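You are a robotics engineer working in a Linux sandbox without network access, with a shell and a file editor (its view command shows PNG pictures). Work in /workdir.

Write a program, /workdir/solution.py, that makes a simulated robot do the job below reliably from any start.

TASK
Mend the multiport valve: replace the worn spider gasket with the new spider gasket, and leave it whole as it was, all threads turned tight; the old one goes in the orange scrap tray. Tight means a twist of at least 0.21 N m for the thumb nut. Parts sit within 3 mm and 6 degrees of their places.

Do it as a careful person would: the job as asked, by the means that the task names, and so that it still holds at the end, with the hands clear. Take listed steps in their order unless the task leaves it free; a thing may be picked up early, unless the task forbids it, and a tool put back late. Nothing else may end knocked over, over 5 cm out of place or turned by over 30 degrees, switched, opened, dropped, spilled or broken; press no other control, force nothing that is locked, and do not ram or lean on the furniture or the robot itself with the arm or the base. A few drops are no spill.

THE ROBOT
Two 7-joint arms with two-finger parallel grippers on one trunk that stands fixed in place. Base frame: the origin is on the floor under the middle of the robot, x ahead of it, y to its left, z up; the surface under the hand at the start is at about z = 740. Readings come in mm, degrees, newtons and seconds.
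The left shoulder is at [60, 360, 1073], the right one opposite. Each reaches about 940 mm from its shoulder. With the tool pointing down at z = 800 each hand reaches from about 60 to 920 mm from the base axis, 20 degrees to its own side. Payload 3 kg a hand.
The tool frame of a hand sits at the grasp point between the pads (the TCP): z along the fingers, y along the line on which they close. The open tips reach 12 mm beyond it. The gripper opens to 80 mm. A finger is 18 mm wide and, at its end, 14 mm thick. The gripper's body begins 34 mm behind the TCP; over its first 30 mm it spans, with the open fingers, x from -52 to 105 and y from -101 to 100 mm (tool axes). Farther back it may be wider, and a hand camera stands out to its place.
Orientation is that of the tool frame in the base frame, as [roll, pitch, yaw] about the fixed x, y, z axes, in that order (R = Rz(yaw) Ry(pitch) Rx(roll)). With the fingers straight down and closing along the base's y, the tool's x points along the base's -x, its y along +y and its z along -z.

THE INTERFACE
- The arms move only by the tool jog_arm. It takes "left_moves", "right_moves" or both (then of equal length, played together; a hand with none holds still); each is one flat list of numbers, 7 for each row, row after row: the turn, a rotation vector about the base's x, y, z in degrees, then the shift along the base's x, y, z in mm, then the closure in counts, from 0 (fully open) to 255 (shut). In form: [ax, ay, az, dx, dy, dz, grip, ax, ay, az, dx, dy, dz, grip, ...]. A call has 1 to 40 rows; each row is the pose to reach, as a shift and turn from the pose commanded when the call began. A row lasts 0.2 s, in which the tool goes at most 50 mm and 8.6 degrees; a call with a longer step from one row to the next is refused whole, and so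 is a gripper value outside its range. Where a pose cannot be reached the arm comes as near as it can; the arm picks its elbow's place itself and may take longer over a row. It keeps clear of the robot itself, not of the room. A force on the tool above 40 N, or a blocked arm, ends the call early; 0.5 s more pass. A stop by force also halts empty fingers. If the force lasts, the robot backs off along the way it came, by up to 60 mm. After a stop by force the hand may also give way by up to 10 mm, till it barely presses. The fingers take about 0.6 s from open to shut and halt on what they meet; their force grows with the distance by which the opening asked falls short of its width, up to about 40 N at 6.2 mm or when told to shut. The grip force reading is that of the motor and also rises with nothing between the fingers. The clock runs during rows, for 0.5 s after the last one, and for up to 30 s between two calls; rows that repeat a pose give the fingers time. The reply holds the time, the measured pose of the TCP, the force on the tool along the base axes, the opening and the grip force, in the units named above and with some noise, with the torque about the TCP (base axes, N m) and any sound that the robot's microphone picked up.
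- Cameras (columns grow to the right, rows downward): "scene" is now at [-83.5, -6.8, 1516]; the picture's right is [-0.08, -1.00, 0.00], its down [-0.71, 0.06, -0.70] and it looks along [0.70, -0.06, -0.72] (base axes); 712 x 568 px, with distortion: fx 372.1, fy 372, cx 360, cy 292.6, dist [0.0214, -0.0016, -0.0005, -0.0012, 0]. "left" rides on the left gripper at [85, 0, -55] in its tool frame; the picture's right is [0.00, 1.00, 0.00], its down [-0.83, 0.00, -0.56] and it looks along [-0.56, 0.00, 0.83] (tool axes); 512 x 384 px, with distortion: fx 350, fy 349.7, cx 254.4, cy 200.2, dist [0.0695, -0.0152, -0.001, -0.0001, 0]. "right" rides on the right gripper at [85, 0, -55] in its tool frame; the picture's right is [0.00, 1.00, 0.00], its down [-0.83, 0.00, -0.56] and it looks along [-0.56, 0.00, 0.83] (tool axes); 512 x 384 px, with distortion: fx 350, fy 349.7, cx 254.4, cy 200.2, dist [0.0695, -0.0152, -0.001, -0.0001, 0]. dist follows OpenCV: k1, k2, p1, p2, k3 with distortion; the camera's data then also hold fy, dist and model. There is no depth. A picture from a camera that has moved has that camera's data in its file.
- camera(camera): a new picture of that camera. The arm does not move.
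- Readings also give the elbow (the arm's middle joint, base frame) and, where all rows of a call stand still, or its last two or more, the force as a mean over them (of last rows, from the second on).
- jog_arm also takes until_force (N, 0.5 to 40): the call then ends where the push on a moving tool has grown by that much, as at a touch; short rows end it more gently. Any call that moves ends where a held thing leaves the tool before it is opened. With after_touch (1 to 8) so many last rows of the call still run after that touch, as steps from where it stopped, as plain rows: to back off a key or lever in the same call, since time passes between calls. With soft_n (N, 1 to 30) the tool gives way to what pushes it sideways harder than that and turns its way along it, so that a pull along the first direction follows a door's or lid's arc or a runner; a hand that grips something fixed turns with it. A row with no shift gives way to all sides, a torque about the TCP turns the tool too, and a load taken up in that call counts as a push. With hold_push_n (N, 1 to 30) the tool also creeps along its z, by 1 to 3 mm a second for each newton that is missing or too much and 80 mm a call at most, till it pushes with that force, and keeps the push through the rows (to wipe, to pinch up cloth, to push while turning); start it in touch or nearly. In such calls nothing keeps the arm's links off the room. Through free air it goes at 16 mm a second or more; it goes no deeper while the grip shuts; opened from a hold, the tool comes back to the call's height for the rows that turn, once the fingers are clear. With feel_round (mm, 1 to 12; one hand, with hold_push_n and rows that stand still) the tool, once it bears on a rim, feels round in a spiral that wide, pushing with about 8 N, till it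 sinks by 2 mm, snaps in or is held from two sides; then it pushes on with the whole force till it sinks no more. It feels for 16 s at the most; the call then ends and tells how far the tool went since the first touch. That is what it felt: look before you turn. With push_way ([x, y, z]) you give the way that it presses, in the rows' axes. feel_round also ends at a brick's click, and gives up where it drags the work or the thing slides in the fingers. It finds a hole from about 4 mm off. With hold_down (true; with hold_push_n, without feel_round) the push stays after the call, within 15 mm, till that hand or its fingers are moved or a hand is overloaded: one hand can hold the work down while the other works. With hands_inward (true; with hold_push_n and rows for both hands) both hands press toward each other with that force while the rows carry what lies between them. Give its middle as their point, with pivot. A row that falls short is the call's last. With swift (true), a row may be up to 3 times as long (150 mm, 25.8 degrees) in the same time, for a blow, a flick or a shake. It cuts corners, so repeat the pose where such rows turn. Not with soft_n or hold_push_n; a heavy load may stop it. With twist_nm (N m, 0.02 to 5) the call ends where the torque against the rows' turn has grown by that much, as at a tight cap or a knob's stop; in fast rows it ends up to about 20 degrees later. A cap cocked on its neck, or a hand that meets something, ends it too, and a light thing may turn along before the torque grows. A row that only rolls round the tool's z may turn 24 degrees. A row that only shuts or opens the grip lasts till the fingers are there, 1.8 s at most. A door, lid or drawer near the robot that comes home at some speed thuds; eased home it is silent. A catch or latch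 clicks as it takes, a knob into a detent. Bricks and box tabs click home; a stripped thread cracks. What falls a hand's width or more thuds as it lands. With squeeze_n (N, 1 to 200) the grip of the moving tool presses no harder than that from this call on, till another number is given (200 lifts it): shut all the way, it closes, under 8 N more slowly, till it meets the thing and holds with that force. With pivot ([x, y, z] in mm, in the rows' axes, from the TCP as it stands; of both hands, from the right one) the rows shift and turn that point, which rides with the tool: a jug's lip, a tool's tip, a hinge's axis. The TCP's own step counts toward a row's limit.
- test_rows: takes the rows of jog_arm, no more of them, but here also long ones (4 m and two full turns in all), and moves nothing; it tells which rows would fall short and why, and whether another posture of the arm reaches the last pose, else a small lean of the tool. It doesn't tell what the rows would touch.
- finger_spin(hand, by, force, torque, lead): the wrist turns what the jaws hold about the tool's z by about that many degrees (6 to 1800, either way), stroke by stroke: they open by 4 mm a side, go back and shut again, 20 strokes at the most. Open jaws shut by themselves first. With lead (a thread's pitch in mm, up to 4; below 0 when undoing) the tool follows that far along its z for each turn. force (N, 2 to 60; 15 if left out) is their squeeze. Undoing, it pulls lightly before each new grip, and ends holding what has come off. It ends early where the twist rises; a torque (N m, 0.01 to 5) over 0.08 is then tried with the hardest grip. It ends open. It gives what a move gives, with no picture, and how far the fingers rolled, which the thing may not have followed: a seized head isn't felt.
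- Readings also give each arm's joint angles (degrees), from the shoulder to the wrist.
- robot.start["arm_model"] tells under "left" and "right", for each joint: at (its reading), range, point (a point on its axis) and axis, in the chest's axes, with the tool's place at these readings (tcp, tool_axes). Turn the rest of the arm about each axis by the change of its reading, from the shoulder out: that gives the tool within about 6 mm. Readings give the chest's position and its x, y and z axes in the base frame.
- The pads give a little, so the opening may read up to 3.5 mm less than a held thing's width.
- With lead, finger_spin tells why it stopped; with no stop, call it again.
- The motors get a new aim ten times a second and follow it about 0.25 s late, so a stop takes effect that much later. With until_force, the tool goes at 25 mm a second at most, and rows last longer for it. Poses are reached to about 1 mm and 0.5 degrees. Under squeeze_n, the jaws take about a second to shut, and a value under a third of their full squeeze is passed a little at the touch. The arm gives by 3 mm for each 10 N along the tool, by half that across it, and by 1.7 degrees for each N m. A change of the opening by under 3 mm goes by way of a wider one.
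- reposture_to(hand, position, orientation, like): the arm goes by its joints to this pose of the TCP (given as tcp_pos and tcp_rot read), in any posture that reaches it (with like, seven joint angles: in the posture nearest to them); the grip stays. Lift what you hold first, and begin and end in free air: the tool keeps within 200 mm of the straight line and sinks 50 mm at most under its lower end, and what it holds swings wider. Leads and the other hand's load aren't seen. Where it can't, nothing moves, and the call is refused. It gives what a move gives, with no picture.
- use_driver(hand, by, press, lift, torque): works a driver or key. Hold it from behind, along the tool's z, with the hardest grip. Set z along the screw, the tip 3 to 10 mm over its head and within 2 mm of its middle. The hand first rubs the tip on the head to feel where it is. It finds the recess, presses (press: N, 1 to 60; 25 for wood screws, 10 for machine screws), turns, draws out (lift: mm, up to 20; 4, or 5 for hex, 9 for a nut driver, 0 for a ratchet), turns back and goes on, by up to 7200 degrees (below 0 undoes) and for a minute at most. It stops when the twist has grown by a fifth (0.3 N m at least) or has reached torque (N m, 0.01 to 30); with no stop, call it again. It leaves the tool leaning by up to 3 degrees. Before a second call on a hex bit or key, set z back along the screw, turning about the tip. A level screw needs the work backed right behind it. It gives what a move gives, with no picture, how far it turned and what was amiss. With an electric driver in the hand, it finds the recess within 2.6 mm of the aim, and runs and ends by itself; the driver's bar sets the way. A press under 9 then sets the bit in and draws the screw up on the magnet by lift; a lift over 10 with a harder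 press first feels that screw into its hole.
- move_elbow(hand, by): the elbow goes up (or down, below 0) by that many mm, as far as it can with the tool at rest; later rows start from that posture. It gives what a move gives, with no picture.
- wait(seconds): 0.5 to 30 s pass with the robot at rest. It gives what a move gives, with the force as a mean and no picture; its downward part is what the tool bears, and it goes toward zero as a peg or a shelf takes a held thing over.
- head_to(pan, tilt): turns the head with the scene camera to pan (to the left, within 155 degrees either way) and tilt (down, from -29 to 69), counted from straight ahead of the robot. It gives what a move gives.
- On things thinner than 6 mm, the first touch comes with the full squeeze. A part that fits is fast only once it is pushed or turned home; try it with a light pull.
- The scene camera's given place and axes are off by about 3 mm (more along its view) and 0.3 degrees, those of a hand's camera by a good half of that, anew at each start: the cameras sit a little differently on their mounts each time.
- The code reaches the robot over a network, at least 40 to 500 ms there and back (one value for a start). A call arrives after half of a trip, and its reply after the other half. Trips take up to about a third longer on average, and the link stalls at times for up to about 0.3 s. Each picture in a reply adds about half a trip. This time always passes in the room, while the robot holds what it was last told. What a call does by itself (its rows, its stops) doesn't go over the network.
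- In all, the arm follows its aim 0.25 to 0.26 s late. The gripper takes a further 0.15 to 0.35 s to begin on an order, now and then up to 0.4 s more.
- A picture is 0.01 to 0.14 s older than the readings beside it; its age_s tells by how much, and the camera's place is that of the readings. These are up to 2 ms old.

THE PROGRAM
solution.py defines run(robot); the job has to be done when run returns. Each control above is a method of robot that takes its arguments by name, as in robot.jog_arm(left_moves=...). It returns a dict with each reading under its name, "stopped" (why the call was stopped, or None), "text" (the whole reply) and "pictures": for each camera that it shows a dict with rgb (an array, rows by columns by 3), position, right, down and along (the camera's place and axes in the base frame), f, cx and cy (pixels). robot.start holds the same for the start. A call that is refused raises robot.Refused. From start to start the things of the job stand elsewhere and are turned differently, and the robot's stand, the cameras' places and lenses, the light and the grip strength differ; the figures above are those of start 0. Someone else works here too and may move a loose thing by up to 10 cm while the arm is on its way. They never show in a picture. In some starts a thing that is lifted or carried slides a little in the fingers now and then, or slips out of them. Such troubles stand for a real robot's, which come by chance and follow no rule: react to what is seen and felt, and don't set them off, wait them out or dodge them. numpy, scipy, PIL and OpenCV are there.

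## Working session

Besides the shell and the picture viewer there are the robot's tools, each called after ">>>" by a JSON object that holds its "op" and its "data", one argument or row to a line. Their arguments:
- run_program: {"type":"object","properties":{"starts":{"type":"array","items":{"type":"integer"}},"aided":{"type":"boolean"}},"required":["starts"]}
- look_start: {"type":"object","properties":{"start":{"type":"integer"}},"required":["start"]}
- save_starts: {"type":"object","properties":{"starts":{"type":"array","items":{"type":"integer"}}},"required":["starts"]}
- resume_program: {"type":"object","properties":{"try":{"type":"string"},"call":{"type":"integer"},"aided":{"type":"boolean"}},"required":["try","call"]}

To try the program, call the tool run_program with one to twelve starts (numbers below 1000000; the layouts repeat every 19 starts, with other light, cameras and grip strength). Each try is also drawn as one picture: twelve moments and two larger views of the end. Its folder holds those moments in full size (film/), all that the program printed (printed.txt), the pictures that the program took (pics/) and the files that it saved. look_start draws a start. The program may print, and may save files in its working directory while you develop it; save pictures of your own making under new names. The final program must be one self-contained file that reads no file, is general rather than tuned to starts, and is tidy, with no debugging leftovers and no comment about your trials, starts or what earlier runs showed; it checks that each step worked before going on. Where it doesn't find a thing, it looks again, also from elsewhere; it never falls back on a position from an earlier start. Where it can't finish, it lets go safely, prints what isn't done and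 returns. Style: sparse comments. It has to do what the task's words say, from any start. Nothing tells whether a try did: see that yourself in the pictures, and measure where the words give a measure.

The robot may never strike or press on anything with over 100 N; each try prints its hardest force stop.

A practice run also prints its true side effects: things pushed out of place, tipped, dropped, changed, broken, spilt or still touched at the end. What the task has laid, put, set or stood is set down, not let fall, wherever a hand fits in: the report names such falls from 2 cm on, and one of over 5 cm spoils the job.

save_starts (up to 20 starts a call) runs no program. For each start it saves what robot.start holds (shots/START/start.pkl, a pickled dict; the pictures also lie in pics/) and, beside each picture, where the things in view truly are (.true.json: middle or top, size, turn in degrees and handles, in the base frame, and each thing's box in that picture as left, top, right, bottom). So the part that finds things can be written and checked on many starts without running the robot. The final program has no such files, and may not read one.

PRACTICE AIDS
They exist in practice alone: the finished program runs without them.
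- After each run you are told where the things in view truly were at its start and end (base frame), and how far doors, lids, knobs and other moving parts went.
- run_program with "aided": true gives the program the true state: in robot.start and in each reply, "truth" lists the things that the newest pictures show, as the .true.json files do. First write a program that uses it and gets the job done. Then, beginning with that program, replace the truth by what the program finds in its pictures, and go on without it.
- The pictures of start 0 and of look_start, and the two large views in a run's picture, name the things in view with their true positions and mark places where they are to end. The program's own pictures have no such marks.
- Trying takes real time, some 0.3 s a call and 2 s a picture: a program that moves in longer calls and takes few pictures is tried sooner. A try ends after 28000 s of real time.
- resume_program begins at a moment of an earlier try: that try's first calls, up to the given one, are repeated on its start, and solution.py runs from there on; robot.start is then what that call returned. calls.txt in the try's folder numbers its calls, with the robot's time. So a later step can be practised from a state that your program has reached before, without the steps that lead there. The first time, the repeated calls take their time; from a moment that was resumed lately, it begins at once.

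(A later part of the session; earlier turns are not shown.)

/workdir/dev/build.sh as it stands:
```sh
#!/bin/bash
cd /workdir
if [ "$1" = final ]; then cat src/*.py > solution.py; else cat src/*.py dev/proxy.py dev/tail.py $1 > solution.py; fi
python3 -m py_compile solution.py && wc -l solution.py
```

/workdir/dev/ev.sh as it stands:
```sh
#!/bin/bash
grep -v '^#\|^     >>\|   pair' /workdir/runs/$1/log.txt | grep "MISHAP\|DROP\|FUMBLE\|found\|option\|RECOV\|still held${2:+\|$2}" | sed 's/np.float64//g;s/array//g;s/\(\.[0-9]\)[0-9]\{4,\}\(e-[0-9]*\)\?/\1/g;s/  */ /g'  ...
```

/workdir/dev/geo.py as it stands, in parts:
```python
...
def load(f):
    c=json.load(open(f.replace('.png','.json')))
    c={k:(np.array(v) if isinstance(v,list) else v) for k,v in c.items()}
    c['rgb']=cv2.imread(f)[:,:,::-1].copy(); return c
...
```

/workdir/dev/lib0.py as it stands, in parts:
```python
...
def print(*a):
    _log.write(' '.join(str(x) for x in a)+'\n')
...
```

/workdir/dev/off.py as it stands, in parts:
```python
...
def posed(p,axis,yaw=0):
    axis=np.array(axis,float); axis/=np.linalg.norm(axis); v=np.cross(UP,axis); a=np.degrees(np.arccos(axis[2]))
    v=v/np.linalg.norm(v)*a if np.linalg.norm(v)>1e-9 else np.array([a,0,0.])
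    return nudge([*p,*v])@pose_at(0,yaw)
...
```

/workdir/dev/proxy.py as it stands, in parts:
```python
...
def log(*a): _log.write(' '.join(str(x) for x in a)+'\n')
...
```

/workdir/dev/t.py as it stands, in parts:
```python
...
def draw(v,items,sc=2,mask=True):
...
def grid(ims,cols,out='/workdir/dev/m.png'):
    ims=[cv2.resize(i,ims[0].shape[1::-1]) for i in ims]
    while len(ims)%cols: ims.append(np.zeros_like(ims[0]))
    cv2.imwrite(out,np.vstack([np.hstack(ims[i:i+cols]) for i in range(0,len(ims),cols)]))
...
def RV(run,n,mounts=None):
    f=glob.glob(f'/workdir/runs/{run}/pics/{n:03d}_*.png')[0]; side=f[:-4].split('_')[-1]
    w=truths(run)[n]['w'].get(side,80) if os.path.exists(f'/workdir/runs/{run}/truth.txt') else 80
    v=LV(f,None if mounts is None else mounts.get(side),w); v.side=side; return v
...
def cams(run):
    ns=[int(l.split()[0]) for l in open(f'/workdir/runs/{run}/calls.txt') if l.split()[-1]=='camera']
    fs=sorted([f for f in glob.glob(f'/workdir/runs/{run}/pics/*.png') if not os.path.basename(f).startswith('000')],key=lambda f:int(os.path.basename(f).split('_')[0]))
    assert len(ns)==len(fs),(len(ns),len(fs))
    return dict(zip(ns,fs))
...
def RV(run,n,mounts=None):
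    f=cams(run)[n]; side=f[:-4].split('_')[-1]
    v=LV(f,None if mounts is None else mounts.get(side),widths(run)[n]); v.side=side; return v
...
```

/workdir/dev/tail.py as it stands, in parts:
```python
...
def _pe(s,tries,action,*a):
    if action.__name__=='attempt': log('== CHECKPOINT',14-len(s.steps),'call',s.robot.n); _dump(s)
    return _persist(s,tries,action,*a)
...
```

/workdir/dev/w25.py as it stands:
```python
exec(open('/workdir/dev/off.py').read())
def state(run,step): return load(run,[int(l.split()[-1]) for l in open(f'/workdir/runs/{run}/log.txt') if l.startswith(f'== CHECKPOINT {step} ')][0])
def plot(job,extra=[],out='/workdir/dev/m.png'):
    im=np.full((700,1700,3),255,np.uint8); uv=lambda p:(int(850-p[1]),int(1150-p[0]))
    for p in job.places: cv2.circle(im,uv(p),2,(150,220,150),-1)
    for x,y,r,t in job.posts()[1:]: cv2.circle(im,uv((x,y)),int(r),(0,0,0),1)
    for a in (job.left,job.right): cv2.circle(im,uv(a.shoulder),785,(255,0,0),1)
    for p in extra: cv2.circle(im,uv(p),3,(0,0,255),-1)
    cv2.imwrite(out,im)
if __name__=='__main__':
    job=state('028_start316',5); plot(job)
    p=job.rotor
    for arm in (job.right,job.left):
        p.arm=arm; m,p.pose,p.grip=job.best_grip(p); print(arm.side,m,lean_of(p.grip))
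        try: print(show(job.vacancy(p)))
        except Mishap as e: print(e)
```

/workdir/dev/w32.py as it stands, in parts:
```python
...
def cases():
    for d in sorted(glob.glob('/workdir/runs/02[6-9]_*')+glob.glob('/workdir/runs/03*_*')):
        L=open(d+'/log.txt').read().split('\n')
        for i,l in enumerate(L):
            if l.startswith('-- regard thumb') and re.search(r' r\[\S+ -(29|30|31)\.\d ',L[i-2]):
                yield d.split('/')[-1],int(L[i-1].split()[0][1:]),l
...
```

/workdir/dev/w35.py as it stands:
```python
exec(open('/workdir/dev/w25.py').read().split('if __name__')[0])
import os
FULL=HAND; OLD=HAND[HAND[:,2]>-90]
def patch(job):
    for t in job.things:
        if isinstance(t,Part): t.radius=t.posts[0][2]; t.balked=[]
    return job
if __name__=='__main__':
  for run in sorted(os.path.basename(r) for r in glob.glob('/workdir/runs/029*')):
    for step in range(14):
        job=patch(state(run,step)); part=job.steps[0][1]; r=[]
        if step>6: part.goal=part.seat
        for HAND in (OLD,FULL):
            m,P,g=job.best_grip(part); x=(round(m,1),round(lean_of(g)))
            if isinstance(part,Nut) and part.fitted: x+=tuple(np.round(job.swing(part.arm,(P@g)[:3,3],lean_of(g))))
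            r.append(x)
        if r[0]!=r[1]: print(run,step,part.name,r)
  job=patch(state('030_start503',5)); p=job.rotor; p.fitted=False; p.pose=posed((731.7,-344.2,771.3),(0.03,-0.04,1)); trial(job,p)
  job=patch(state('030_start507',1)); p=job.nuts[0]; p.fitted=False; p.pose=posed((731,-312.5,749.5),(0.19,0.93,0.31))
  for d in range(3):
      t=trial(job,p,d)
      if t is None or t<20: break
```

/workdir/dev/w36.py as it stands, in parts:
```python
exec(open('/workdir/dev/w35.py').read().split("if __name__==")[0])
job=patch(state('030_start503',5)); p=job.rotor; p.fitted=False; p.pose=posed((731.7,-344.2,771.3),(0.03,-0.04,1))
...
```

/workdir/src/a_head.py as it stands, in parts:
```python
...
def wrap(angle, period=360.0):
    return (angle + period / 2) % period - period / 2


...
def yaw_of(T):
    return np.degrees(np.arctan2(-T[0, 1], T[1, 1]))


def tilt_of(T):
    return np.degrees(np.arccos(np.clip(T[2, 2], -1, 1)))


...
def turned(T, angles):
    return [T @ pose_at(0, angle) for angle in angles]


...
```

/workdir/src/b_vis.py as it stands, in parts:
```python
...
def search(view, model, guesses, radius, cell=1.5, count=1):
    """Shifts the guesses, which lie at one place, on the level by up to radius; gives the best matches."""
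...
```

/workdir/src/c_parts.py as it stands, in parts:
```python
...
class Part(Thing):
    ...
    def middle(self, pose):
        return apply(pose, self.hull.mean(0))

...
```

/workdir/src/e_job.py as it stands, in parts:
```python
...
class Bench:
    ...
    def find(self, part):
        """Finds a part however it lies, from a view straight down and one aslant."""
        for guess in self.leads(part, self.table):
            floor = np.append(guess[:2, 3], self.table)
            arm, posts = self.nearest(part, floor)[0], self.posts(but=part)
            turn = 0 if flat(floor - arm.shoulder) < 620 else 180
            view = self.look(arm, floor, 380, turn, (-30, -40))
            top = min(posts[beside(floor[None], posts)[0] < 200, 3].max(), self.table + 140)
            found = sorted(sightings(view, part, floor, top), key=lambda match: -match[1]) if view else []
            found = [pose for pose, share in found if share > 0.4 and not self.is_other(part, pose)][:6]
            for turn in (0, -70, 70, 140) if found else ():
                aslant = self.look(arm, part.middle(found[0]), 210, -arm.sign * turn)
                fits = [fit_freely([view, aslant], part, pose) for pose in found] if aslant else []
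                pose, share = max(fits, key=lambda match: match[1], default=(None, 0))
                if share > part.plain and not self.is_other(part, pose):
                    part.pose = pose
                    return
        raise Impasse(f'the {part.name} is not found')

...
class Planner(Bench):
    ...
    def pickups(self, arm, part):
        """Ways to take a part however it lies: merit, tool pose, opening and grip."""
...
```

```bash
cd /workdir; dev/build.sh final; for r in 614 612 623; do echo ==== $r; dev/ev.sh 032_start$r 'PRINT\|sink' | grep -v MISHAP | head -70; done; for r in 621 622; do grep -B4 -A3 "passed its limit" runs/032_start$r/log.txt | cut -c1-220; done; grep -c " rep " runs/032*/log.txt
```

```text
1503 solution.py
==== 614
PRINT Trouble: the thumb nut 3 has slipped out.
-- found thumb nut 3 [ 520.91 -123.42 748.7 ] yaw 37.7 tilt 71.3 axis [0.77 0.56 0.32] 
-- option right (-35, (([ 539.31, -110.06, 756.38]), (37.7), (-26.3)), (49, (45.0)))
-- option right (12, (([ 640.84, -189.89, 766.91]), (15.0), (34.0)), False)
-- found thumb nut 3 [ 637.01 -189.85 739.33] yaw 0.1 tilt 1.5 axis [-0.02 -0.02 1. ] 
-- sink new gasket True off [ 0.37 0.61 -0.08]
-- found new gasket [679.8 39.49 799.86] yaw 0.3 tilt 0.7 axis [-0.01 -0.01 1. ] 
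-- sink rotor True off [ 0.14 -0.09 0.3 ]
-- sink cover True off [ 0.67 -0.43 0.46]
-- sink thumb nut 3 True off [0.31 0.93 0.58]
-- sink thumb nut 2 True off [0.11 0.03 0.98]
-- sink thumb nut 1 True off [ 0.04 -0.46 1.24]
PRINT Trouble: the handle has slipped out.
-- found handle [739.64 160.99 735. ] yaw -5.9 tilt 9.5 axis [0.09 0.14 0.99] 
-- option left None
-- option right None
PRINT Trouble: the hands cannot get at the handle.
-- found handle [742.78 153.94 738.36] yaw -6.3 tilt 30.5 axis [0.06 0.5 0.86] 
-- option left None
-- option right None
PRINT Trouble: the hands cannot get at the handle.
-- found handle [741.26 154.83 739.19] yaw -6.3 tilt 28.4 axis [0.07 0.47 0.88] 
-- option left None
-- option right None
PRINT Trouble: the hands cannot get at the handle.
-- found handle [741.46 154.3 739.05] yaw -6.2 tilt 29.5 axis [0.07 0.49 0.87] 
-- option left None
-- option right None
PRINT Trouble: the hands cannot get at the handle.
-- found handle [742.74 160.47 737.65] yaw -6.3 tilt 8.3 axis [0.03 0.14 0.99] 
-- option left None
-- option right None
PRINT Trouble: the hands cannot get at the handle.
-- found handle [741.76 154.17 739. ] yaw -6.2 tilt 31.5 axis [0.07 0.52 0.85] 
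-- option left None
-- option right None
PRINT Trouble: the hands cannot get at the handle.
-- found handle [742.17 160.86 738.37] yaw -6.0 tilt 9.3 axis [0.03 0.16 0.99] 
-- option left None
-- option right None
PRINT Trouble: the hands cannot get at the handle.
PRINT Stopped: the trouble keeps coming back. Not done: put on the handle.
==== 612
PRINT Trouble: the new gasket has slipped out.
-- found new gasket [ 790.41 -310.69 757.97] yaw -147.1 tilt 16.6 axis [-0.18 0.22 0.96] 
-- option right (-6, (([ 761.46, -325.48, 769.07]), (32.8), (1.7)), (26, (7.0)))
-- option right None
-- found new gasket [ 789.91 -310.72 757.76] yaw -147.5 tilt 16.5 axis [-0.18 0.22 0.96] 
-- option right (-3, (([ 760.86, -325.39, 768.77]), (32.5), (1.8)), (26, (7.0)))
-- option right None
-- found new gasket [ 789.42 -309.03 757.22] yaw -148.1 tilt 15.9 axis [-0.06 0.27 0.96] 
-- option right (-4, (([ 761.22, -321.93, 771.99]), (31.9), (-5.2)), (26, (7.0)))
-- option right None
-- found new gasket [ 784.83 -306.32 746.35] yaw -150.1 tilt 5.6 axis [0.02 0.1 1. ] 
-- option right (-2, (([ 757.32, -320.91, 760.88]), (29.8), (-3.7)), (26, (7.0)))
-- option right None
-- found new gasket [ 784.31 -305.21 746.45] yaw -149.4 tilt 5.7 axis [0.02 0.1 1. ] 
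-- option right (-5, (([ 756.99, -320.1 , 761.01]), (30.5), (-3.8)), (26, (7.0)))
-- option right None
PRINT Trouble: the new gasket cannot be stood up.
-- found new gasket [ 784.48 -305.44 746.34] yaw -149.2 tilt 5.7 axis [0.02 0.1 1. ] 
-- option right (-2, (([ 757.23, -320.44, 760.91]), (30.7), (-3.8)), (26, (7.0)))
-- option right None
-- found new gasket [ 784.64 -304.63 746.28] yaw -148.2 tilt 5.4 axis [0.02 0.09 1. ] 
-- option right (-4, (([ 757.66, -320.17, 760.81]), (31.7), (-3.7)), (26, (7.0)))
-- option right None
-- found new gasket [ 784.33 -303.82 746.4 ] yaw -147.8 tilt 5.5 axis [0.02 0.09 1. ] 
-- option right (-5, (([ 757.49, -319.53, 762.5 ]), (32.1), (14.1)), (26, (18.0)))
-- option right None
-- found new gasket [ 784.91 -304.48 746.57] yaw -148.7 tilt 5.6 axis [0.02 0.09 1. ] 
-- option right (-5, (([ 757.83, -319.75, 761.17]), (31.2), (5.1)), (26, (9.0)))
-- option right None
-- found new gasket [ 785.79 -304.23 746.4 ] yaw -148.8 tilt 5.6 axis [0.02 0.1 1. ] 
-- option right (-2, (([ 758.67, -319.45, 761. ]), (31.2), (-3.8)), (26, (7.0)))
-- option right None
PRINT Trouble: the new gasket cannot be stood up.
-- found new gasket [ 784.93 -304.28 746.72] yaw -148.4 tilt 5.7 axis [0.02 0.1 1. ] 
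-- option right (-2, (([ 757.95, -319.65, 761.42]), (31.5), (-4.0)), (26, (7.0)))
PRINT Trouble: the new gasket has slipped out.
-- found new gasket [ 782.88 -304.98 746.9 ] yaw -147.0 tilt 0.6 axis [0. 0.01 1. ] 
-- sink new gasket True off [ 0.13 -0.41 0.86]
-- found new gasket [ 779.55 -111.67 800.37] yaw -0.1 tilt 0.3 axis [-0. -0. 1.] 
-- sink rotor True off [-0.15 -0.1 0.13]
-- sink cover True off [0.55 0.38 0.04]
-- sink thumb nut 3 True off [1.27 0.77 0.47]
-- sink thumb nut 2 True off [-0.15 0.35 0.86]
-- sink thumb nut 1 True off [-0.48 1.14 0.89]
-- sink handle True off [ 0.28 -0.22 -0.26]
==== 623
-- sink new gasket True off [-0.15 -0.01 0.77]
-- found new gasket [ 731.44 -110.01 800.31] yaw -0.1 tilt 0.3 axis [-0. -0. 1.] 
-- sink rotor True off [-1.82 -0.54 0.42]
-- found rotor [ 730.8 -110.56 806.09] yaw 4.8 tilt 0.7 axis [-0.01 0. 1. ] 
PRINT Trouble: the rotor does not sit right.
-- found rotor [ 730.71 -110.78 806.14] yaw 4.9 tilt 0.7 axis [-0.01 0.01 1. ] 
-- sink rotor True off [-1. -0.32 0.68]
-- sink cover True off [-0.2 -1.07 0.18]
-- sink thumb nut 3 True off [-0.15 0.8 0.92]
-- sink thumb nut 2 True off [-1.41 -1. 1.17]
-- sink thumb nut 1 True off [-2.21 -0.06 1.09]
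-- sink handle True off [-0.55 -0.74 0.58]
-- regard worn gasket slide [ 1.94  0.37 -1.49] [-0.1   0.25 -0.11] q [0.67 0.67 0.67 0.67 0.67 0.22 0.67 0.67] 
#163 531.0 jog left_mo=14,until_f=3.5 p[775.0 306.4 757.7] r[-179.9 12.1 144.3] F[0.5 0.1 -0.2] Mz0.02 w6.0 g41.3 J[-12 54 18] j7 -26.5
     >> stopped in row 11 (left hand): the force on the tool changed by as much as was asked; the commanded pose now lies on the row's line, as far along as the tool got
#164 532.3 jog left_mo=2 p[775.3 306.6 757.7] r[179.9 12.4 143.9] F[0.1 0.1 1.4] Mz0.02 w17.7 g0.1 J[-12 54 18] j7 -26.8
     >> stopped in row 2 (left hand): the force on the tool passed its limit at 40 N (the readings are from after the stop); the commanded pose is now the measured one
#165 533.6 jog left_mo=3 p[776.3 307.3 780.0] r[179.9 12.4 143.9] F[-0.2 -0.7 0.0] Mz0.01 w17.7 g0.1 J[-13 51 18] j7 -26.9
#166 536.2 jog left_mo=9 p[755.6 293.2 889.6] r[179.8 0.1 174.4] F[-0.1 0.6 0.5] Mz0.03 w79.9 g0.1 J[-3 38 11] j7 4.8
#167 536.2 cam camera=left
#230 694.8 jog right_m=16 p[624.8 -236.5 867.3] r[179.8 -0.3 27.2] F[-1.8 0.2 0.2] Mz0.0 w28.4 g38.3 J[-43 40 58] j7 -164.7
#231 697.5 jog right_m=25,twist_n=0.36 p[626.8 -233.5 867.4] r[180.0 0.1 -70.8] F[-0.2 0.8 -0.4] Mz-0.22 w28.3 g38.1 J[-28 30 42] j7 -76.5
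     >> stopped in row 10 (right hand): the torque grew by the amount asked; the commanded pose is now the measured one
#232 700.7 jog right_m=5 p[626.9 -236.2 867.4] r[-180.0 0.2 -101.3] F[-3.3 -1.4 3.6] Mz0.25 w28.3 g38.2 J[-23 28 36] j7 -49.6
     >> stopped in row 5 (right hand): the force on the tool passed its limit at 40 N (the readings are from after the stop); the commanded pose is now the measured one
#233 702.4 jog right_m=4 p[626.9 -236.2 867.3] r[180.0 0.2 -103.8] F[-1.8 -0.7 3.0] Mz0.56 w28.3 g38.1 J[-23 28 36] j7 -47.3
-- twist True 2187.137527984083
#234 704.3 jog right_m=2 p[626.8 -236.2 867.3] r[180.0 0.2 -104.5] F[0.0 -0.2 -0.3] Mz0.0 w41.6 g0.1 J[-23 28 35] j7 -46.6
runs/032_start608/log.txt:0
runs/032_start610/log.txt:0
runs/032_start612/log.txt:0
runs/032_start613/log.txt:0
runs/032_start614/log.txt:0
runs/032_start615/log.txt:0
runs/032_start616/log.txt:0
runs/032_start620/log.txt:0
runs/032_start621/log.txt:0
runs/032_start622/log.txt:0
runs/032_start623/log.txt:0
runs/032_start626/log.txt:0
```

View /workdir/runs/032_start614/film.png

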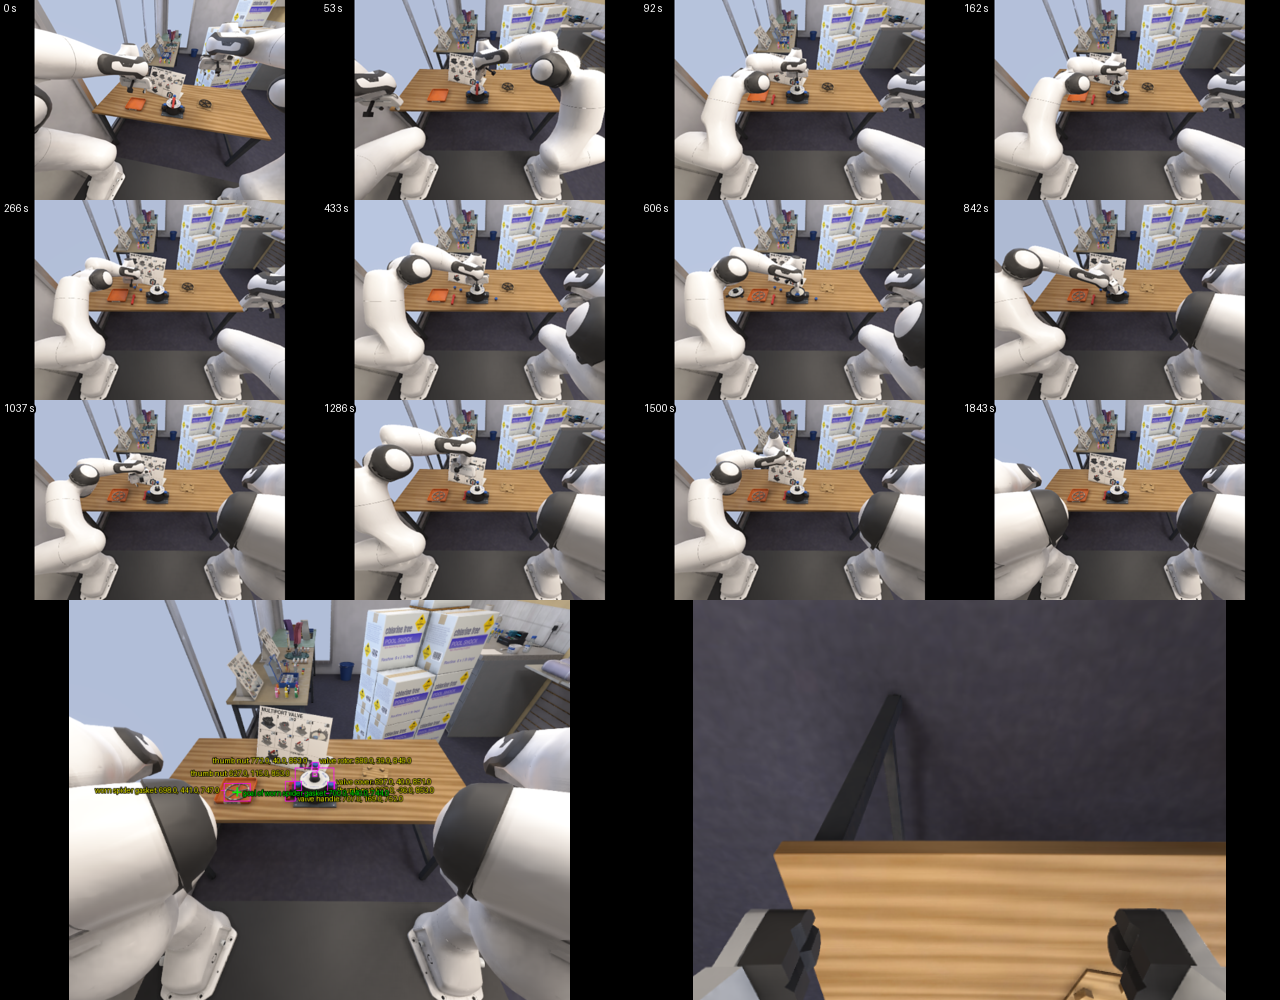

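```bash
cd /workdir; n=$(grep -n "handle has slipped" runs/032_start614/log.txt | head -1 | cut -d: -f1); sed -n "$((n-14)),$((n+25))p" runs/032_start614/log.txt | cut -c1-200; ls runs/032_start614/pics | tail -40 | tr '\n' ' '; cat dev/t.py; n=$(grep -n "new gasket has slipped" runs/032_start612/log.txt | head -1 | cut -d: -f1); sed -n "$((n-8)),$((n+45))p" runs/032_start612/log.txt | grep -v pair | cut -c1-200
```

```text
#350 984.1 cam camera=left
-- spot handle [680.75 279.26 740.46] yaw -0.4 tilt 0.1 q [0.98 0.35 0.78 0.52]
-- locate handle [680.75 279.26 740.46] yaw -0.4 tilt 0.1 
#351 987.1 jog left_mo=7 p[681.3 279.8 787.3] r[180.0 0.1 179.9] F[-0.3 0.6 0.4] Mz0.01 w45.1 g0.1 J[-3 39 10] j7 14.9
#352 987.1 cam camera=left
#353 988.5 jog left_mo=2 p[680.6 278.6 786.6] r[-180.0 -0.4 179.4] F[-0.5 0.7 0.1] Mz0.0 w45.1 g0.2 J[-3 39 10] j7 14.4
#354 990.9 jog left_mo=8,until_f=5 p[681.2 279.2 753.9] r[-180.0 -0.4 179.4] F[1.2 0.0 0.1] Mz-0.02 w45.1 g0.0 J[-2 43 10] j7 14.8
-- reach_for handle [680.7  279.24 740.22] yaw -0.5 tilt 0.3 q [0.95 0.99] 
== take handle
#355 992.9 jog left_mo=2 p[681.1 279.3 753.7] r[-180.0 -0.4 179.4] F[0.2 -0.3 0.6] Mz0.02 w25.4 g42.0 J[-2 43 10] j7 14.8
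#356 994.4 jog left_mo=4,until_f=15 p[681.0 279.7 774.2] r[-180.0 -0.4 179.4] F[0.0 -0.4 0.0] Mz-0.01 w25.4 g41.9 J[-3 40 10] j7 14.4
== seat handle
#357 999.4 jog left_mo=30 p[680.3 110.7 912.5] r[179.8 -0.3 -180.0] F[-0.6 -1.1 0.5] Mz-0.02 w0.3 g32.3 J[10 32 14] j7 27.6
     >> heard: thud | stopped in row 22 (left hand): the held thing left the tool; the commanded pose is now the measured one
!! MISHAP in seat the handle has slipped out
PRINT Trouble: the handle has slipped out.
== free_hand
#358 1000.9 jog left_mo=2 p[680.6 111.5 912.7] r[179.8 -0.3 -180.0] F[0.6 0.3 0.2] Mz0.0 w14.0 g0.0 J[10 32 14] j7 27.6
#359 1002.2 jog left_mo=3 p[680.7 111.1 941.7] r[179.8 -0.3 -180.0] F[0.7 -0.2 -0.7] Mz-0.03 w14.0 g0.1 J[9 29 14] j7 27.2
== rescue handle
== find handle
#360 1010.5 jog left_mo=37 p[662.9 118.7 1028.2] r[-179.9 -30.0 -22.1] F[-0.6 0.2 0.3] Mz-0.02 w79.9 g0.0 J[-28 16 49] j7 -159.2
#361 1010.5 cam camera=left
-- sightings [702. 172. 741.] t16 q0.59; [700. 170. 749.] t26 q0.59; [704. 159. 794.] t26 q0.57; [702. 155. 816.] t38 q0.54; [709. 162. 775.] t31 q0.53;
#362 1022.1 jog left_mo=38 p[563.6 213.3 878.2] r[-180.0 24.1 163.7] F[0.1 0.2 -0.4] Mz-0.04 w79.9 g0.1 J[6 13 5] j7 26.5
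#363 1022.1 cam camera=left
   pair [705.16 166.48 750.28] tilt 7 q 0.51
   pair [705.37 167.64 751.44] tilt 37 q 0.53
   pair [708.06 163.28 780.43] tilt 12 q 0.16
   pair [702.75 159.21 795.27] tilt 30 q 0.11
   pair [702.2  165.78 772.54] tilt 28 q 0.25
   pair [704.18 160.67 793.33] tilt 27 q 0.14
#364 1026.3 jog left_mo=15 p[640.1 87.1 967.5] r[179.8 0.1 -126.6] F[-0.1 0.3 0.4] Mz0.02 w79.9 g0.1 J[-2 25 30] j7 88.3
#365 1026.3 cam camera=left
   pair [703.08 170.23 747.48] tilt 17 q 0.13
   pair [703.16 170.19 747.58] tilt 17 q 0.13
   pair [703.64 161.8  781.71] tilt 24 q 0.06
   pair [703.22 162.5  782.07] tilt 27 q 0.04
   pair [700.64 163.34 776.69] tilt 28 q 0.08
   pair [705.02 169.08 751.84] tilt 15 q 0.12
685_left.json 685_left.png 687_left.json 687_left.png 689_left.json 689_left.png 691_left.json 691_left.png 694_left.json 694_left.png 696_left.json 696_left.png 698_left.json 698_left.png 700_left.json 700_left.png 702_left.json 702_left.png 704_left.json 704_left.png 706_left.json 706_left.png 708_left.json 708_left.png 710_left.json 710_left.png 712_left.json 712_left.png 714_left.json 714_left.png 716_left.json 716_left.png 718_left.json 718_left.png 720_left.json 720_left.png 722_left.json 722_left.png 724_left.json 724_left.png import sys,json,glob,os
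sys.path.insert(0,'/workdir/dev')
import numpy as np
np.set_printoptions(precision=2,suppress=True,linewidth=200)
for f in sorted(glob.glob('/workdir/src/[a-c]_*.py')): exec(open(f).read())
CAM=np.eye(4); CAM[:3,:3]=np.array([[0,1,0],[-0.8273,0,-0.5618],[-0.5618,0,0.8273]]).T; CAM[:3,3]=[85,0,-55]
def LV(f,mount=None,opening=80):
    c=json.load(open(f.replace('.png','.json'))); c['rgb']=cv2.imread(f)[:,:,::-1].copy()
    mount=np.zeros(6) if mount is None else mount
    v=View(c,mount)
    if 'scene' not in f: v=View(c,mount,v.given@inv(CAM),opening)
    v.raw=c['rgb']; v.name=f
    return v
def show(T): return f'{T[:3,3]} yaw {yaw_of(T):.2f} tilt {tilt_of(T):.2f}'
def draw(v,items,sc=2,mask=True):
    im=cv2.resize(v.raw[:,:,::-1],None,fx=sc,fy=sc,interpolation=cv2.INTER_CUBIC)
    if mask:
        cs,_=cv2.findContours(cv2.resize(v.clear,None,fx=sc,fy=sc,interpolation=0),cv2.RETR_LIST,cv2.CHAIN_APPROX_NONE); cv2.drawContours(im,cs,-1,(255,0,255),1)
    for model,T in items:
        for s in model:
            P=s.outline(apply(inv(T),v.camera[:3,3]))[:,:3]
            for u in v.project(apply(T,P)):
                cv2.circle(im,tuple(np.round(((u+.5)*sc-.5)*16).astype(int).tolist()),18,(0,255,0),-1,cv2.LINE_AA,4)
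    return im if 'scene' in v.name else im[::-1,::-1].copy()
def grid(ims,cols,out='/workdir/dev/m.png'):
    ims=[cv2.resize(i,ims[0].shape[1::-1]) for i in ims]
    while len(ims)%cols: ims.append(np.zeros_like(ims[0]))
    cv2.imwrite(out,np.vstack([np.hstack(ims[i:i+cols]) for i in range(0,len(ims),cols)]))
def top(v,c,half,s=4,gain=1,gridstep=10):
    g=(np.arange(int(2*half*s))+.5)/s-half
    Y,X=np.meshgrid(-g,-g)
    uv=v.project(np.c_[X.ravel()+c[0],Y.ravel()+c[1],np.full(X.size,c[2])]).reshape(X.shape+(2,)).astype(np.float32)
    im=cv2.remap(v.raw[:,:,::-1],uv[...,0],uv[...,1],cv2.INTER_CUBIC)
    im=(im.astype(np.float32)*gain).clip(0,255).astype(np.uint8)
    if gridstep:
        for a in range(-int(half//gridstep)*gridstep,int(half)+1,gridstep):
            for b in range(-int(half//gridstep)*gridstep,int(half)+1,gridstep):
                cv2.circle(im,(int((half-b)*s),int((half-a)*s)),2 if a==0 or b==0 else 1,(0,255,255),-1)
    return im
import re
def truths(run):
    return {j['n']:j for j in map(json.loads,open(f'/workdir/runs/{run}/truth.txt'))}
def RV(run,n,mounts=None):
    f=glob.glob(f'/workdir/runs/{run}/pics/{n:03d}_*.png')[0]; side=f[:-4].split('_')[-1]
    w=truths(run)[n]['w'].get(side,80) if os.path.exists(f'/workdir/runs/{run}/truth.txt') else 80
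    v=LV(f,None if mounts is None else mounts.get(side),w); v.side=side; return v
import functools
@functools.lru_cache(None)
def cams(run):
    ns=[int(l.split()[0]) for l in open(f'/workdir/runs/{run}/calls.txt') if l.split()[-1]=='camera']
    fs=sorted([f for f in glob.glob(f'/workdir/runs/{run}/pics/*.png') if not os.path.basename(f).startswith('000')],key=lambda f:int(os.path.basename(f).split('_')[0]))
    assert len(ns)==len(fs),(len(ns),len(fs))
    return dict(zip(ns,fs))
@functools.lru_cache(None)
def widths(run):
    w={'left':80,'right':80}; out={}
    for l in open(f'/workdir/runs/{run}/log.txt'):
        m=re.match(r'#(\d+) \S+ jog (left|right).* w([\d.-]+) g',l)
        if m: w[m[2]]=float(m[3])
        m=re.match(r'#(\d+) \S+ cam camera=(\w+)',l)
        if m: out[int(m[1])]=w.get(m[2],80)
    return out
def RV(run,n,mounts=None):
    f=cams(run)[n]; side=f[:-4].split('_')[-1]
    v=LV(f,None if mounts is None else mounts.get(side),widths(run)[n]); v.side=side; return v
VV={0:(680,-110),1:(680,-60),2:(730,-110),3:(680,-110),4:(780,-110),5:(780,40),6:(680,40),7:(730,40),8:(680,-10),9:(730,-110),10:(680,-110),11:(680,-60),12:(780,-60),13:(780,-110),14:(680,-160),15:(730,-110),16:(730,-110),17:(680,40),18:(680,-60)}
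def vmodel(rd=69.3,zd=109.6,rn=14.4,z0=116.5,z1=129.8,rc=92.1,an=125):
    return [arc(rd,zd,zd,'pale')]+[arc(rn,z0,z1,'blue',polar(rc,a),gap=2) for a in (0,an,-an)]
@functools.lru_cache(None)
def cal15(s):
    run=f'015_start{s}'; M={'left':np.zeros(6),'right':np.zeros(6)}; V=VV[s]
    vs=[RV(run,n,M) for n in cams(run) if 4<n<34]
    vs=[v for v in vs if np.linalg.norm(v.project(np.array([[*V,850]]))[0]-[256,192])<90]
    T,q=fit(vs,vmodel(),pose_at([*V,740]),[.3,.3,.3,.01,.01,.1],mounts=list(M.values()))
    return M,vs
@functools.lru_cache(None)
def cal0():
    m=np.zeros(6); vs=[LV(f'/workdir/runs/002_start0/pics/{n:03d}_right.png',m) for n in (14,16,19,21)]
    fit(vs,vmodel(),pose_at([680,-110,740]),[.2,.2,.2,.01,.01,.1],mounts=[m]); return m,vs
def resid(vs,model,T):
    e=np.concatenate([((v.project(apply(T,e[:,:3]))-e[:,5:7])*e[:,3:5]).sum(1) for v in vs for e in [edges(v,model,T,3)]])
    return np.mean(e**2/(e**2+.5))
def tune(model,base,data,slack,iters=3,d=.4,skip=()):
    data=[list(x) for x in data]
    def cost(k):
        out=[]
        for x in data:
            T,q=fit(x[0],model(**k),x[1],slack,reaches=(2.5,)); out.append(resid(x[0],model(**k),T))
        return np.mean(out)
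    for it in range(iters):
        for k in base:
            if k in skip: continue
            c=[cost({**base,k:base[k]+e}) for e in (-d,0,d)]
            base[k]=float(base[k]+np.clip(d/2*(c[0]-c[2])/max(c[0]-2*c[1]+c[2],1e-6),-2*d,2*d))
        print({k:round(v,2) for k,v in base.items()},round(cost(base),3))
    return base
def plane(v,T,half,s=4,gain=1,gridstep=10):
    g=(np.arange(int(2*half*s))+.5)/s-half
    Y,X=np.meshgrid(-g,-g)
    uv=v.project(apply(T,np.c_[X.ravel(),Y.ravel(),np.zeros(X.size)])).reshape(X.shape+(2,)).astype(np.float32)
    im=(cv2.remap(v.raw[:,:,::-1],uv[...,0],uv[...,1],cv2.INTER_CUBIC).astype(np.float32)*gain).clip(0,255).astype(np.uint8)
    for a in range(-int(half//gridstep)*gridstep,int(half)+1,gridstep):
        for b in range(-int(half//gridstep)*gridstep,int(half)+1,gridstep):
            cv2.circle(im,(int((half-b)*s),int((half-a)*s)),2 if a==0 or b==0 else 1,(0,255,255),-1)
    return im
def mounts(run):
    return {l.split()[2]:np.array(json.loads(l.split("mount")[1])) for l in open(f"/workdir/runs/{run}/log.txt") if l.startswith("-- calibrate")}
OFF={'handle':(-36,0,12),'cover':(16,0,23.5),'rotor':(0,0,42),'nut':(0,0,17),'worn':(0,0,3.5),'new':(0,0,3.5)}
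def tpose(run,n,key,near=None):
    c=[o for o in truths(run)[n]['truth'] if key in o['name'] and 'centre' in o]
    if near is not None: c.sort(key=lambda o:np.linalg.norm(np.array(o['centre'])-near))
    o=c[0]; return pose_at(o['centre'],o['yaw']+90)@pose_at(-np.array(OFF[key],float))
#169 573.1 jog right_m=5,until_f=5 p[782.9 -399.0 773.1] r[-179.7 -0.4 -156.7] F[0.2 0.1 -0.1] Mz0.0 w18.4 g0.0 J[-31 63 38] j7 -5.4
-- reach_for new gasket [ 813.12 -385.66  761.03] yaw -156.9 tilt 0.2 q [0.86 0.9 ] 
== take new gasket
#170 574.8 jog right_m=2 p[782.9 -398.6 773.6] r[-179.7 -0.3 -156.7] F[0.3 0.4 0.0] Mz-0.01 w5.8 g40.7 J[-31 63 38] j7 -5.4
#171 576.5 jog right_m=4,until_f=15 p[783.1 -398.3 794.0] r[-179.7 -0.3 -156.7] F[-0.8 0.2 0.1] Mz-0.01 w5.8 g40.4 J[-31 61 39] j7 -5.7
== seat new gasket
#172 580.0 jog right_m=14 p[753.5 -299.9 859.3] r[-179.9 -0.2 -144.4] F[-0.9 -0.6 0.1] Mz0.0 w0.1 g29.5 J[-31 52 45] j7 -8.2
     >> stopped in row 14 (right hand): the held thing left the tool; the commanded pose is now the measured one
!! MISHAP in seat the new gasket has slipped out
PRINT Trouble: the new gasket has slipped out.
== free_hand
#173 581.7 jog right_m=2 p[753.6 -300.0 859.6] r[-179.9 -0.2 -144.4] F[0.8 0.2 -0.3] Mz-0.01 w13.9 g0.0 J[-31 52 45] j7 -8.2
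#174 583.2 jog right_m=3 p[753.1 -300.1 890.0] r[-179.9 -0.2 -144.4] F[0.1 0.0 0.8] Mz-0.01 w13.9 g0.0 J[-32 49 47] j7 -9.2
== rescue new gasket
== find new gasket
#175 590.0 jog right_m=29 p[760.7 -285.1 1029.8] r[-179.8 -30.0 6.0] F[-0.7 -0.1 0.5] Mz-0.04 w79.5 g0.0 J[-57 49 76] j7 -138.5
#176 590.0 cam camera=right
-- sightings [ 790. -310.  761.] t17 q0.99; [ 790. -310.  761.] t17 q0.99; [ 790. -310.  761.] t17 q0.99; [ 781. -112.  801.] t4 q0.51; [ 781. -113.  803.] t4 q0.50;
#177 599.7 jog right_m=32 p[734.7 -312.5 911.9] r[179.9 0.0 -175.9] F[-0.3 0.8 -0.5] Mz-0.02 w79.5 g0.1 J[-32 41 43] j7 18.5
#178 599.7 cam camera=right
-- found new gasket [ 790.41 -310.69  757.97] yaw -147.1 tilt 16.6 axis [-0.18  0.22  0.96] 
#179 602.4 jog right_m=5 p[646.3 -285.8 890.5] r[180.0 0.2 -173.1] F[-0.1 -0.5 -0.9] Mz0.01 w79.5 g0.0 J[-39 31 48] j7 22.0
#180 602.4 cam camera=right
-- spot thumb nut 1 [ 691.59 -281.05  740.31] yaw -0.0 tilt 0.0 q [1.   0.99 0.41 0.22]
#181 604.8 jog right_m=4 p[624.9 -341.7 890.4] r[-180.0 0.2 -178.1] F[0.3 0.0 -0.1] Mz0.01 w79.5 g0.1 J[-46 27 48] j7 20.1
#182 604.8 cam camera=right
-- spot thumb nut 3 [ 668.86 -341.16  740.32] yaw -0.0 tilt 0.0 q [1.   1.   0.27 0.37]
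-- lies_at new gasket False [ 99.53 173.33 -42.33] yaw -0.0 tilt 16.6 q 0.37 
-- lies_at new gasket False [0. 0. 0.] yaw -0.0 tilt 16.6 q 0.37 
#183 test_rows every row is in reach
-- option right (-6, (array([ 761.46, -325.48,  769.07]), np.float64(32.86629039003784), np.float64(1.7197370779984014)), (26, np.float64(7.016709298534876e-15)))
#184 608.4 jog right_m=8 p[761.2 -325.7 805.0] r[179.9 1.9 -147.2] F[-0.3 -0.6 0.4] Mz0.03 w26.2 g0.1 J[-30 56 41] j7 -7.5
#185 609.7 jog right_m=2 p[761.1 -325.8 803.5] r[-179.6 1.6 -147.2] F[0.2 -0.2 0.1] Mz0.02 w26.2 g0.1 J[-30 56 40] j7 -7.2
#186 611.0 jog right_m=2 p[761.7 -325.3 804.5] r[180.0 1.9 -146.7] F[0.1 -0.1 0.6] Mz0.01 w26.2 g0.0 J[-30 56 41] j7 -8.0
#187 613.6 jog right_m=9,until_f=5 p[761.9 -325.1 769.5] r[179.9 1.9 -146.7] F[-0.2 0.0 -0.2] Mz-0.01 w26.2 g0.0 J[-28 60 38] j7 -7.7
#188 615.3 jog right_m=2 p[762.2 -324.4 771.4] r[-179.9 2.0 -146.7] F[0.2 1.4 2.4] Mz0.02 w6.2 g40.9 J[-28 60 38] j7 -7.6
#189 617.8 jog right_m=8,until_f=15 p[761.9 -325.0 805.4] r[180.0 1.9 -146.7] F[-0.3 0.8 0.1] Mz0.01 w5.8 g40.9 J[-30 57 41] j7 -7.8
== lay
-- option right None
#190 622.4 jog right_m=28,until_f=3.5 p[762.1 -324.7 773.1] r[180.0 1.9 -146.7] F[0.5 0.6 -1.4] Mz0.0 w5.8 g41.1 J[-29 60 39] j7 -7.5
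     >> stopped in row 18 (right hand): the force on the tool changed by as much as was asked; the commanded pose now lies on the row's line, as far along as the tool got
#191 624.4 jog right_m=2 p[761.9 -325.9 773.0] r[-180.0 1.9 -147.2] F[1.0 0.0 0.0] Mz-0.02 w17.8 g0.2 J[-29 60 39] j7 -7.1
#192 626.0 jog right_m=3 p[761.7 -325.3 795.6] r[-180.0 1.9 -147.2] F[0.3 0.1 0.3] Mz-0.01 w17.8 g0.1 J[-30 57 40] j7 -7.4
== find new gasket
#193 633.3 jog right_m=32 p[770.3 -309.4 1029.6] r[179.7 -30.3 4.0] F[0.0 0.7 -0.5] Mz-0.01 w79.9 g0.0 J[-57 48 74] j7 -139.0
#194 633.3 cam camera=right
-- sightings [ 789. -310.  760.] t16 q0.99; [ 789. -310.  761.] t16 q0.99; [ 789. -310.  761.] t16 q0.99; [ 780. -111.  797.] t4 q0.50; [ 781. -113.  801.] t5 q0.50;
#195 643.4 jog right_m=33 p[756.1 -311.8 879.8] r[179.8 -0.3 -176.4] F[0.0 0.3 0.5] Mz-0.03 w79.9 g0.0 J[-27 47 39] j7 18.5
```

```bash
cd /workdir; python3 - <<'E'
exec(open('dev/t.py').read())
run='032_start614'
ns=[n for n in cams(run) if n>=350][:9]; print(ns)
grid([draw(RV(run,n),[],1,False) for n in ns],3)
E
```

```text
[350, 352, 361, 363, 365, 367, 369, 371, 373]
```

View /workdir/dev/m.png

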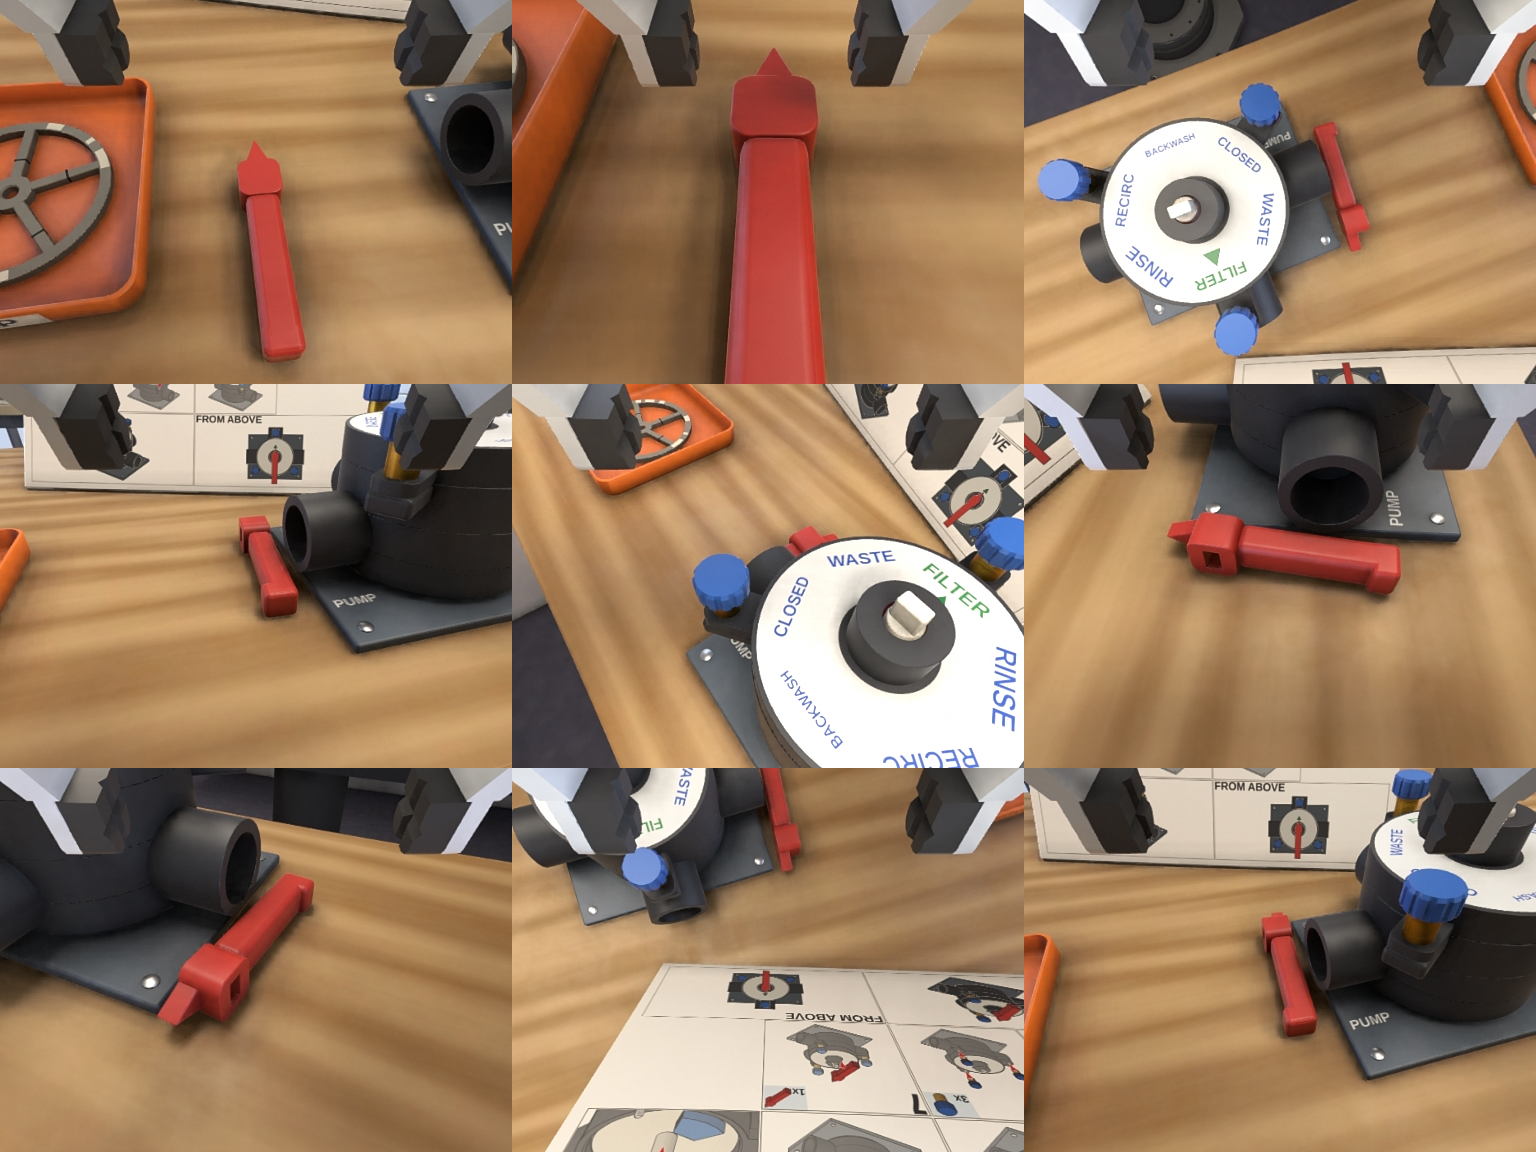

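```bash
cd /workdir; cat > dev/w37.py <<'E'
exec(open('/workdir/dev/w35.py').read().split("if __name__==")[0])
import re
def drops():
    for d in sorted(glob.glob('/workdir/runs/02[678]*')+glob.glob('/workdir/runs/03*')):
        if not os.path.exists(d+'/log.txt'): continue
        cp=None; pend=None
        for l in open(d+'/log.txt'):
            if l.startswith('== CHECKPOINT'): cp=int(l.split()[-1])
            m=re.match(r'PRINT Trouble: the (.*) has slipped out',l)
            if m: pend=m[1]
            m=re.match(r'-- found (.*?) \[(.*?)\] yaw (\S+) tilt (\S+) axis \[(.*?)\]',l)
            if m and pend:
                t=re.search(r'true \[.*tilt (\S+)',l)
                T=posed(np.array(m[2].split(),float),np.array(m[5].split(),float),0)
                T=min(turned(T,range(360)),key=lambda P:abs(wrap(yaw_of(P)-float(m[3]))))
                yield os.path.basename(d),cp,pend,T,t and t[1]; pend=None
            if 'is not found' in l and pend: yield os.path.basename(d),cp,pend,None,None; pend=None
if __name__=='__main__':
  n=0
  for run,cp,name,T,tt in drops():
    n+=1
    if T is None: print(run,name,'NOT FOUND'); continue
    try: job=patch(load(run,cp))
    except Exception as e: print(run,'noload'); continue
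    part=job.steps[0][1]; part.pose=T; part.fitted=False
    k=[sum(1 for _ in zip(range(5),job.pickups(a,part))) for a in (job.left,job.right)]
    if sum(k)<3 or name=='handle': print(run,cp,name,(part.middle(T)-job.valve[:3,3]).round(),'tilt',round(tilt_of(T)),tt,k,'V',job.valve[:2,3].round())
  print(n)
E
python3 dev/w37.py
```

```text
026_start22 594 handle [  4. 326.  16.] tilt 41 90 [0, 0] V [ 680. -109.]
026_start24 26 handle [-56. 589.  12.] tilt 1 0 [5, 0] V [780.  39.]
026_start32 39 thumb nut 1 [136. -33.  12.] tilt 71 75 [0, 0] V [ 779. -110.]
027_start129 215 thumb nut 3 [  87. -242.   17.] tilt 84 None [0, 0] V [ 729. -110.]
028_start304 495 handle [-38.   0. 140.] tilt 31 32 [5, 5] V [ 679. -110.]
028_start306 27 handle [-63. 206.  12.] tilt 0 0 [5, 5] V [ 731. -110.]
028_start308 cover NOT FOUND
028_start309 627 handle [-27. 147.  12.] tilt 1 0 [5, 0] V [779.  40.]
028_start311 133 thumb nut 3 [ 117. -119.   14.] tilt 73 75 [0, 0] V [730.  40.]
028_start316 27 handle [-118.  164.   13.] tilt 3 0 [5, 5] V [779. -60.]
028_start317 27 handle [-101. -356.   13.] tilt 1 0 [0, 5] V [ 781. -111.]
028_start318 thumb nut 2 NOT FOUND
028_start319 540 handle [-116. -223.   12.] tilt 1 0 [0, 5] V [ 729. -110.]
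028_start319 540 handle [-118. -204.   12.] tilt 3 0 [1, 5] V [ 729. -110.]
030_start497 handle NOT FOUND
030_start499 26 handle [-65. 676.  14.] tilt 2 0 [5, 0] V [780.  39.]
030_start501 cover NOT FOUND
030_start504 cover NOT FOUND
030_start505 27 handle [ -13. -228.   12.] tilt 1 0 [1, 5] V [679. -60.]
030_start505 27 handle [  41. -610.   12.] tilt 6 0 [0, 5] V [679. -60.]
030_start506 27 handle [-100. -107.    8.] tilt 17 90 [0, 4] V [781. -60.]
030_start506 27 handle [ -98. -111.    9.] tilt 7 180 [5, 5] V [781. -60.]
030_start510 27 handle [  68. -181.   12.] tilt 2 0 [0, 5] V [ 730. -110.]
032_start614 348 handle [ 25. 127.   9.] tilt 10 None [0, 0] V [680.  40.]
129
```

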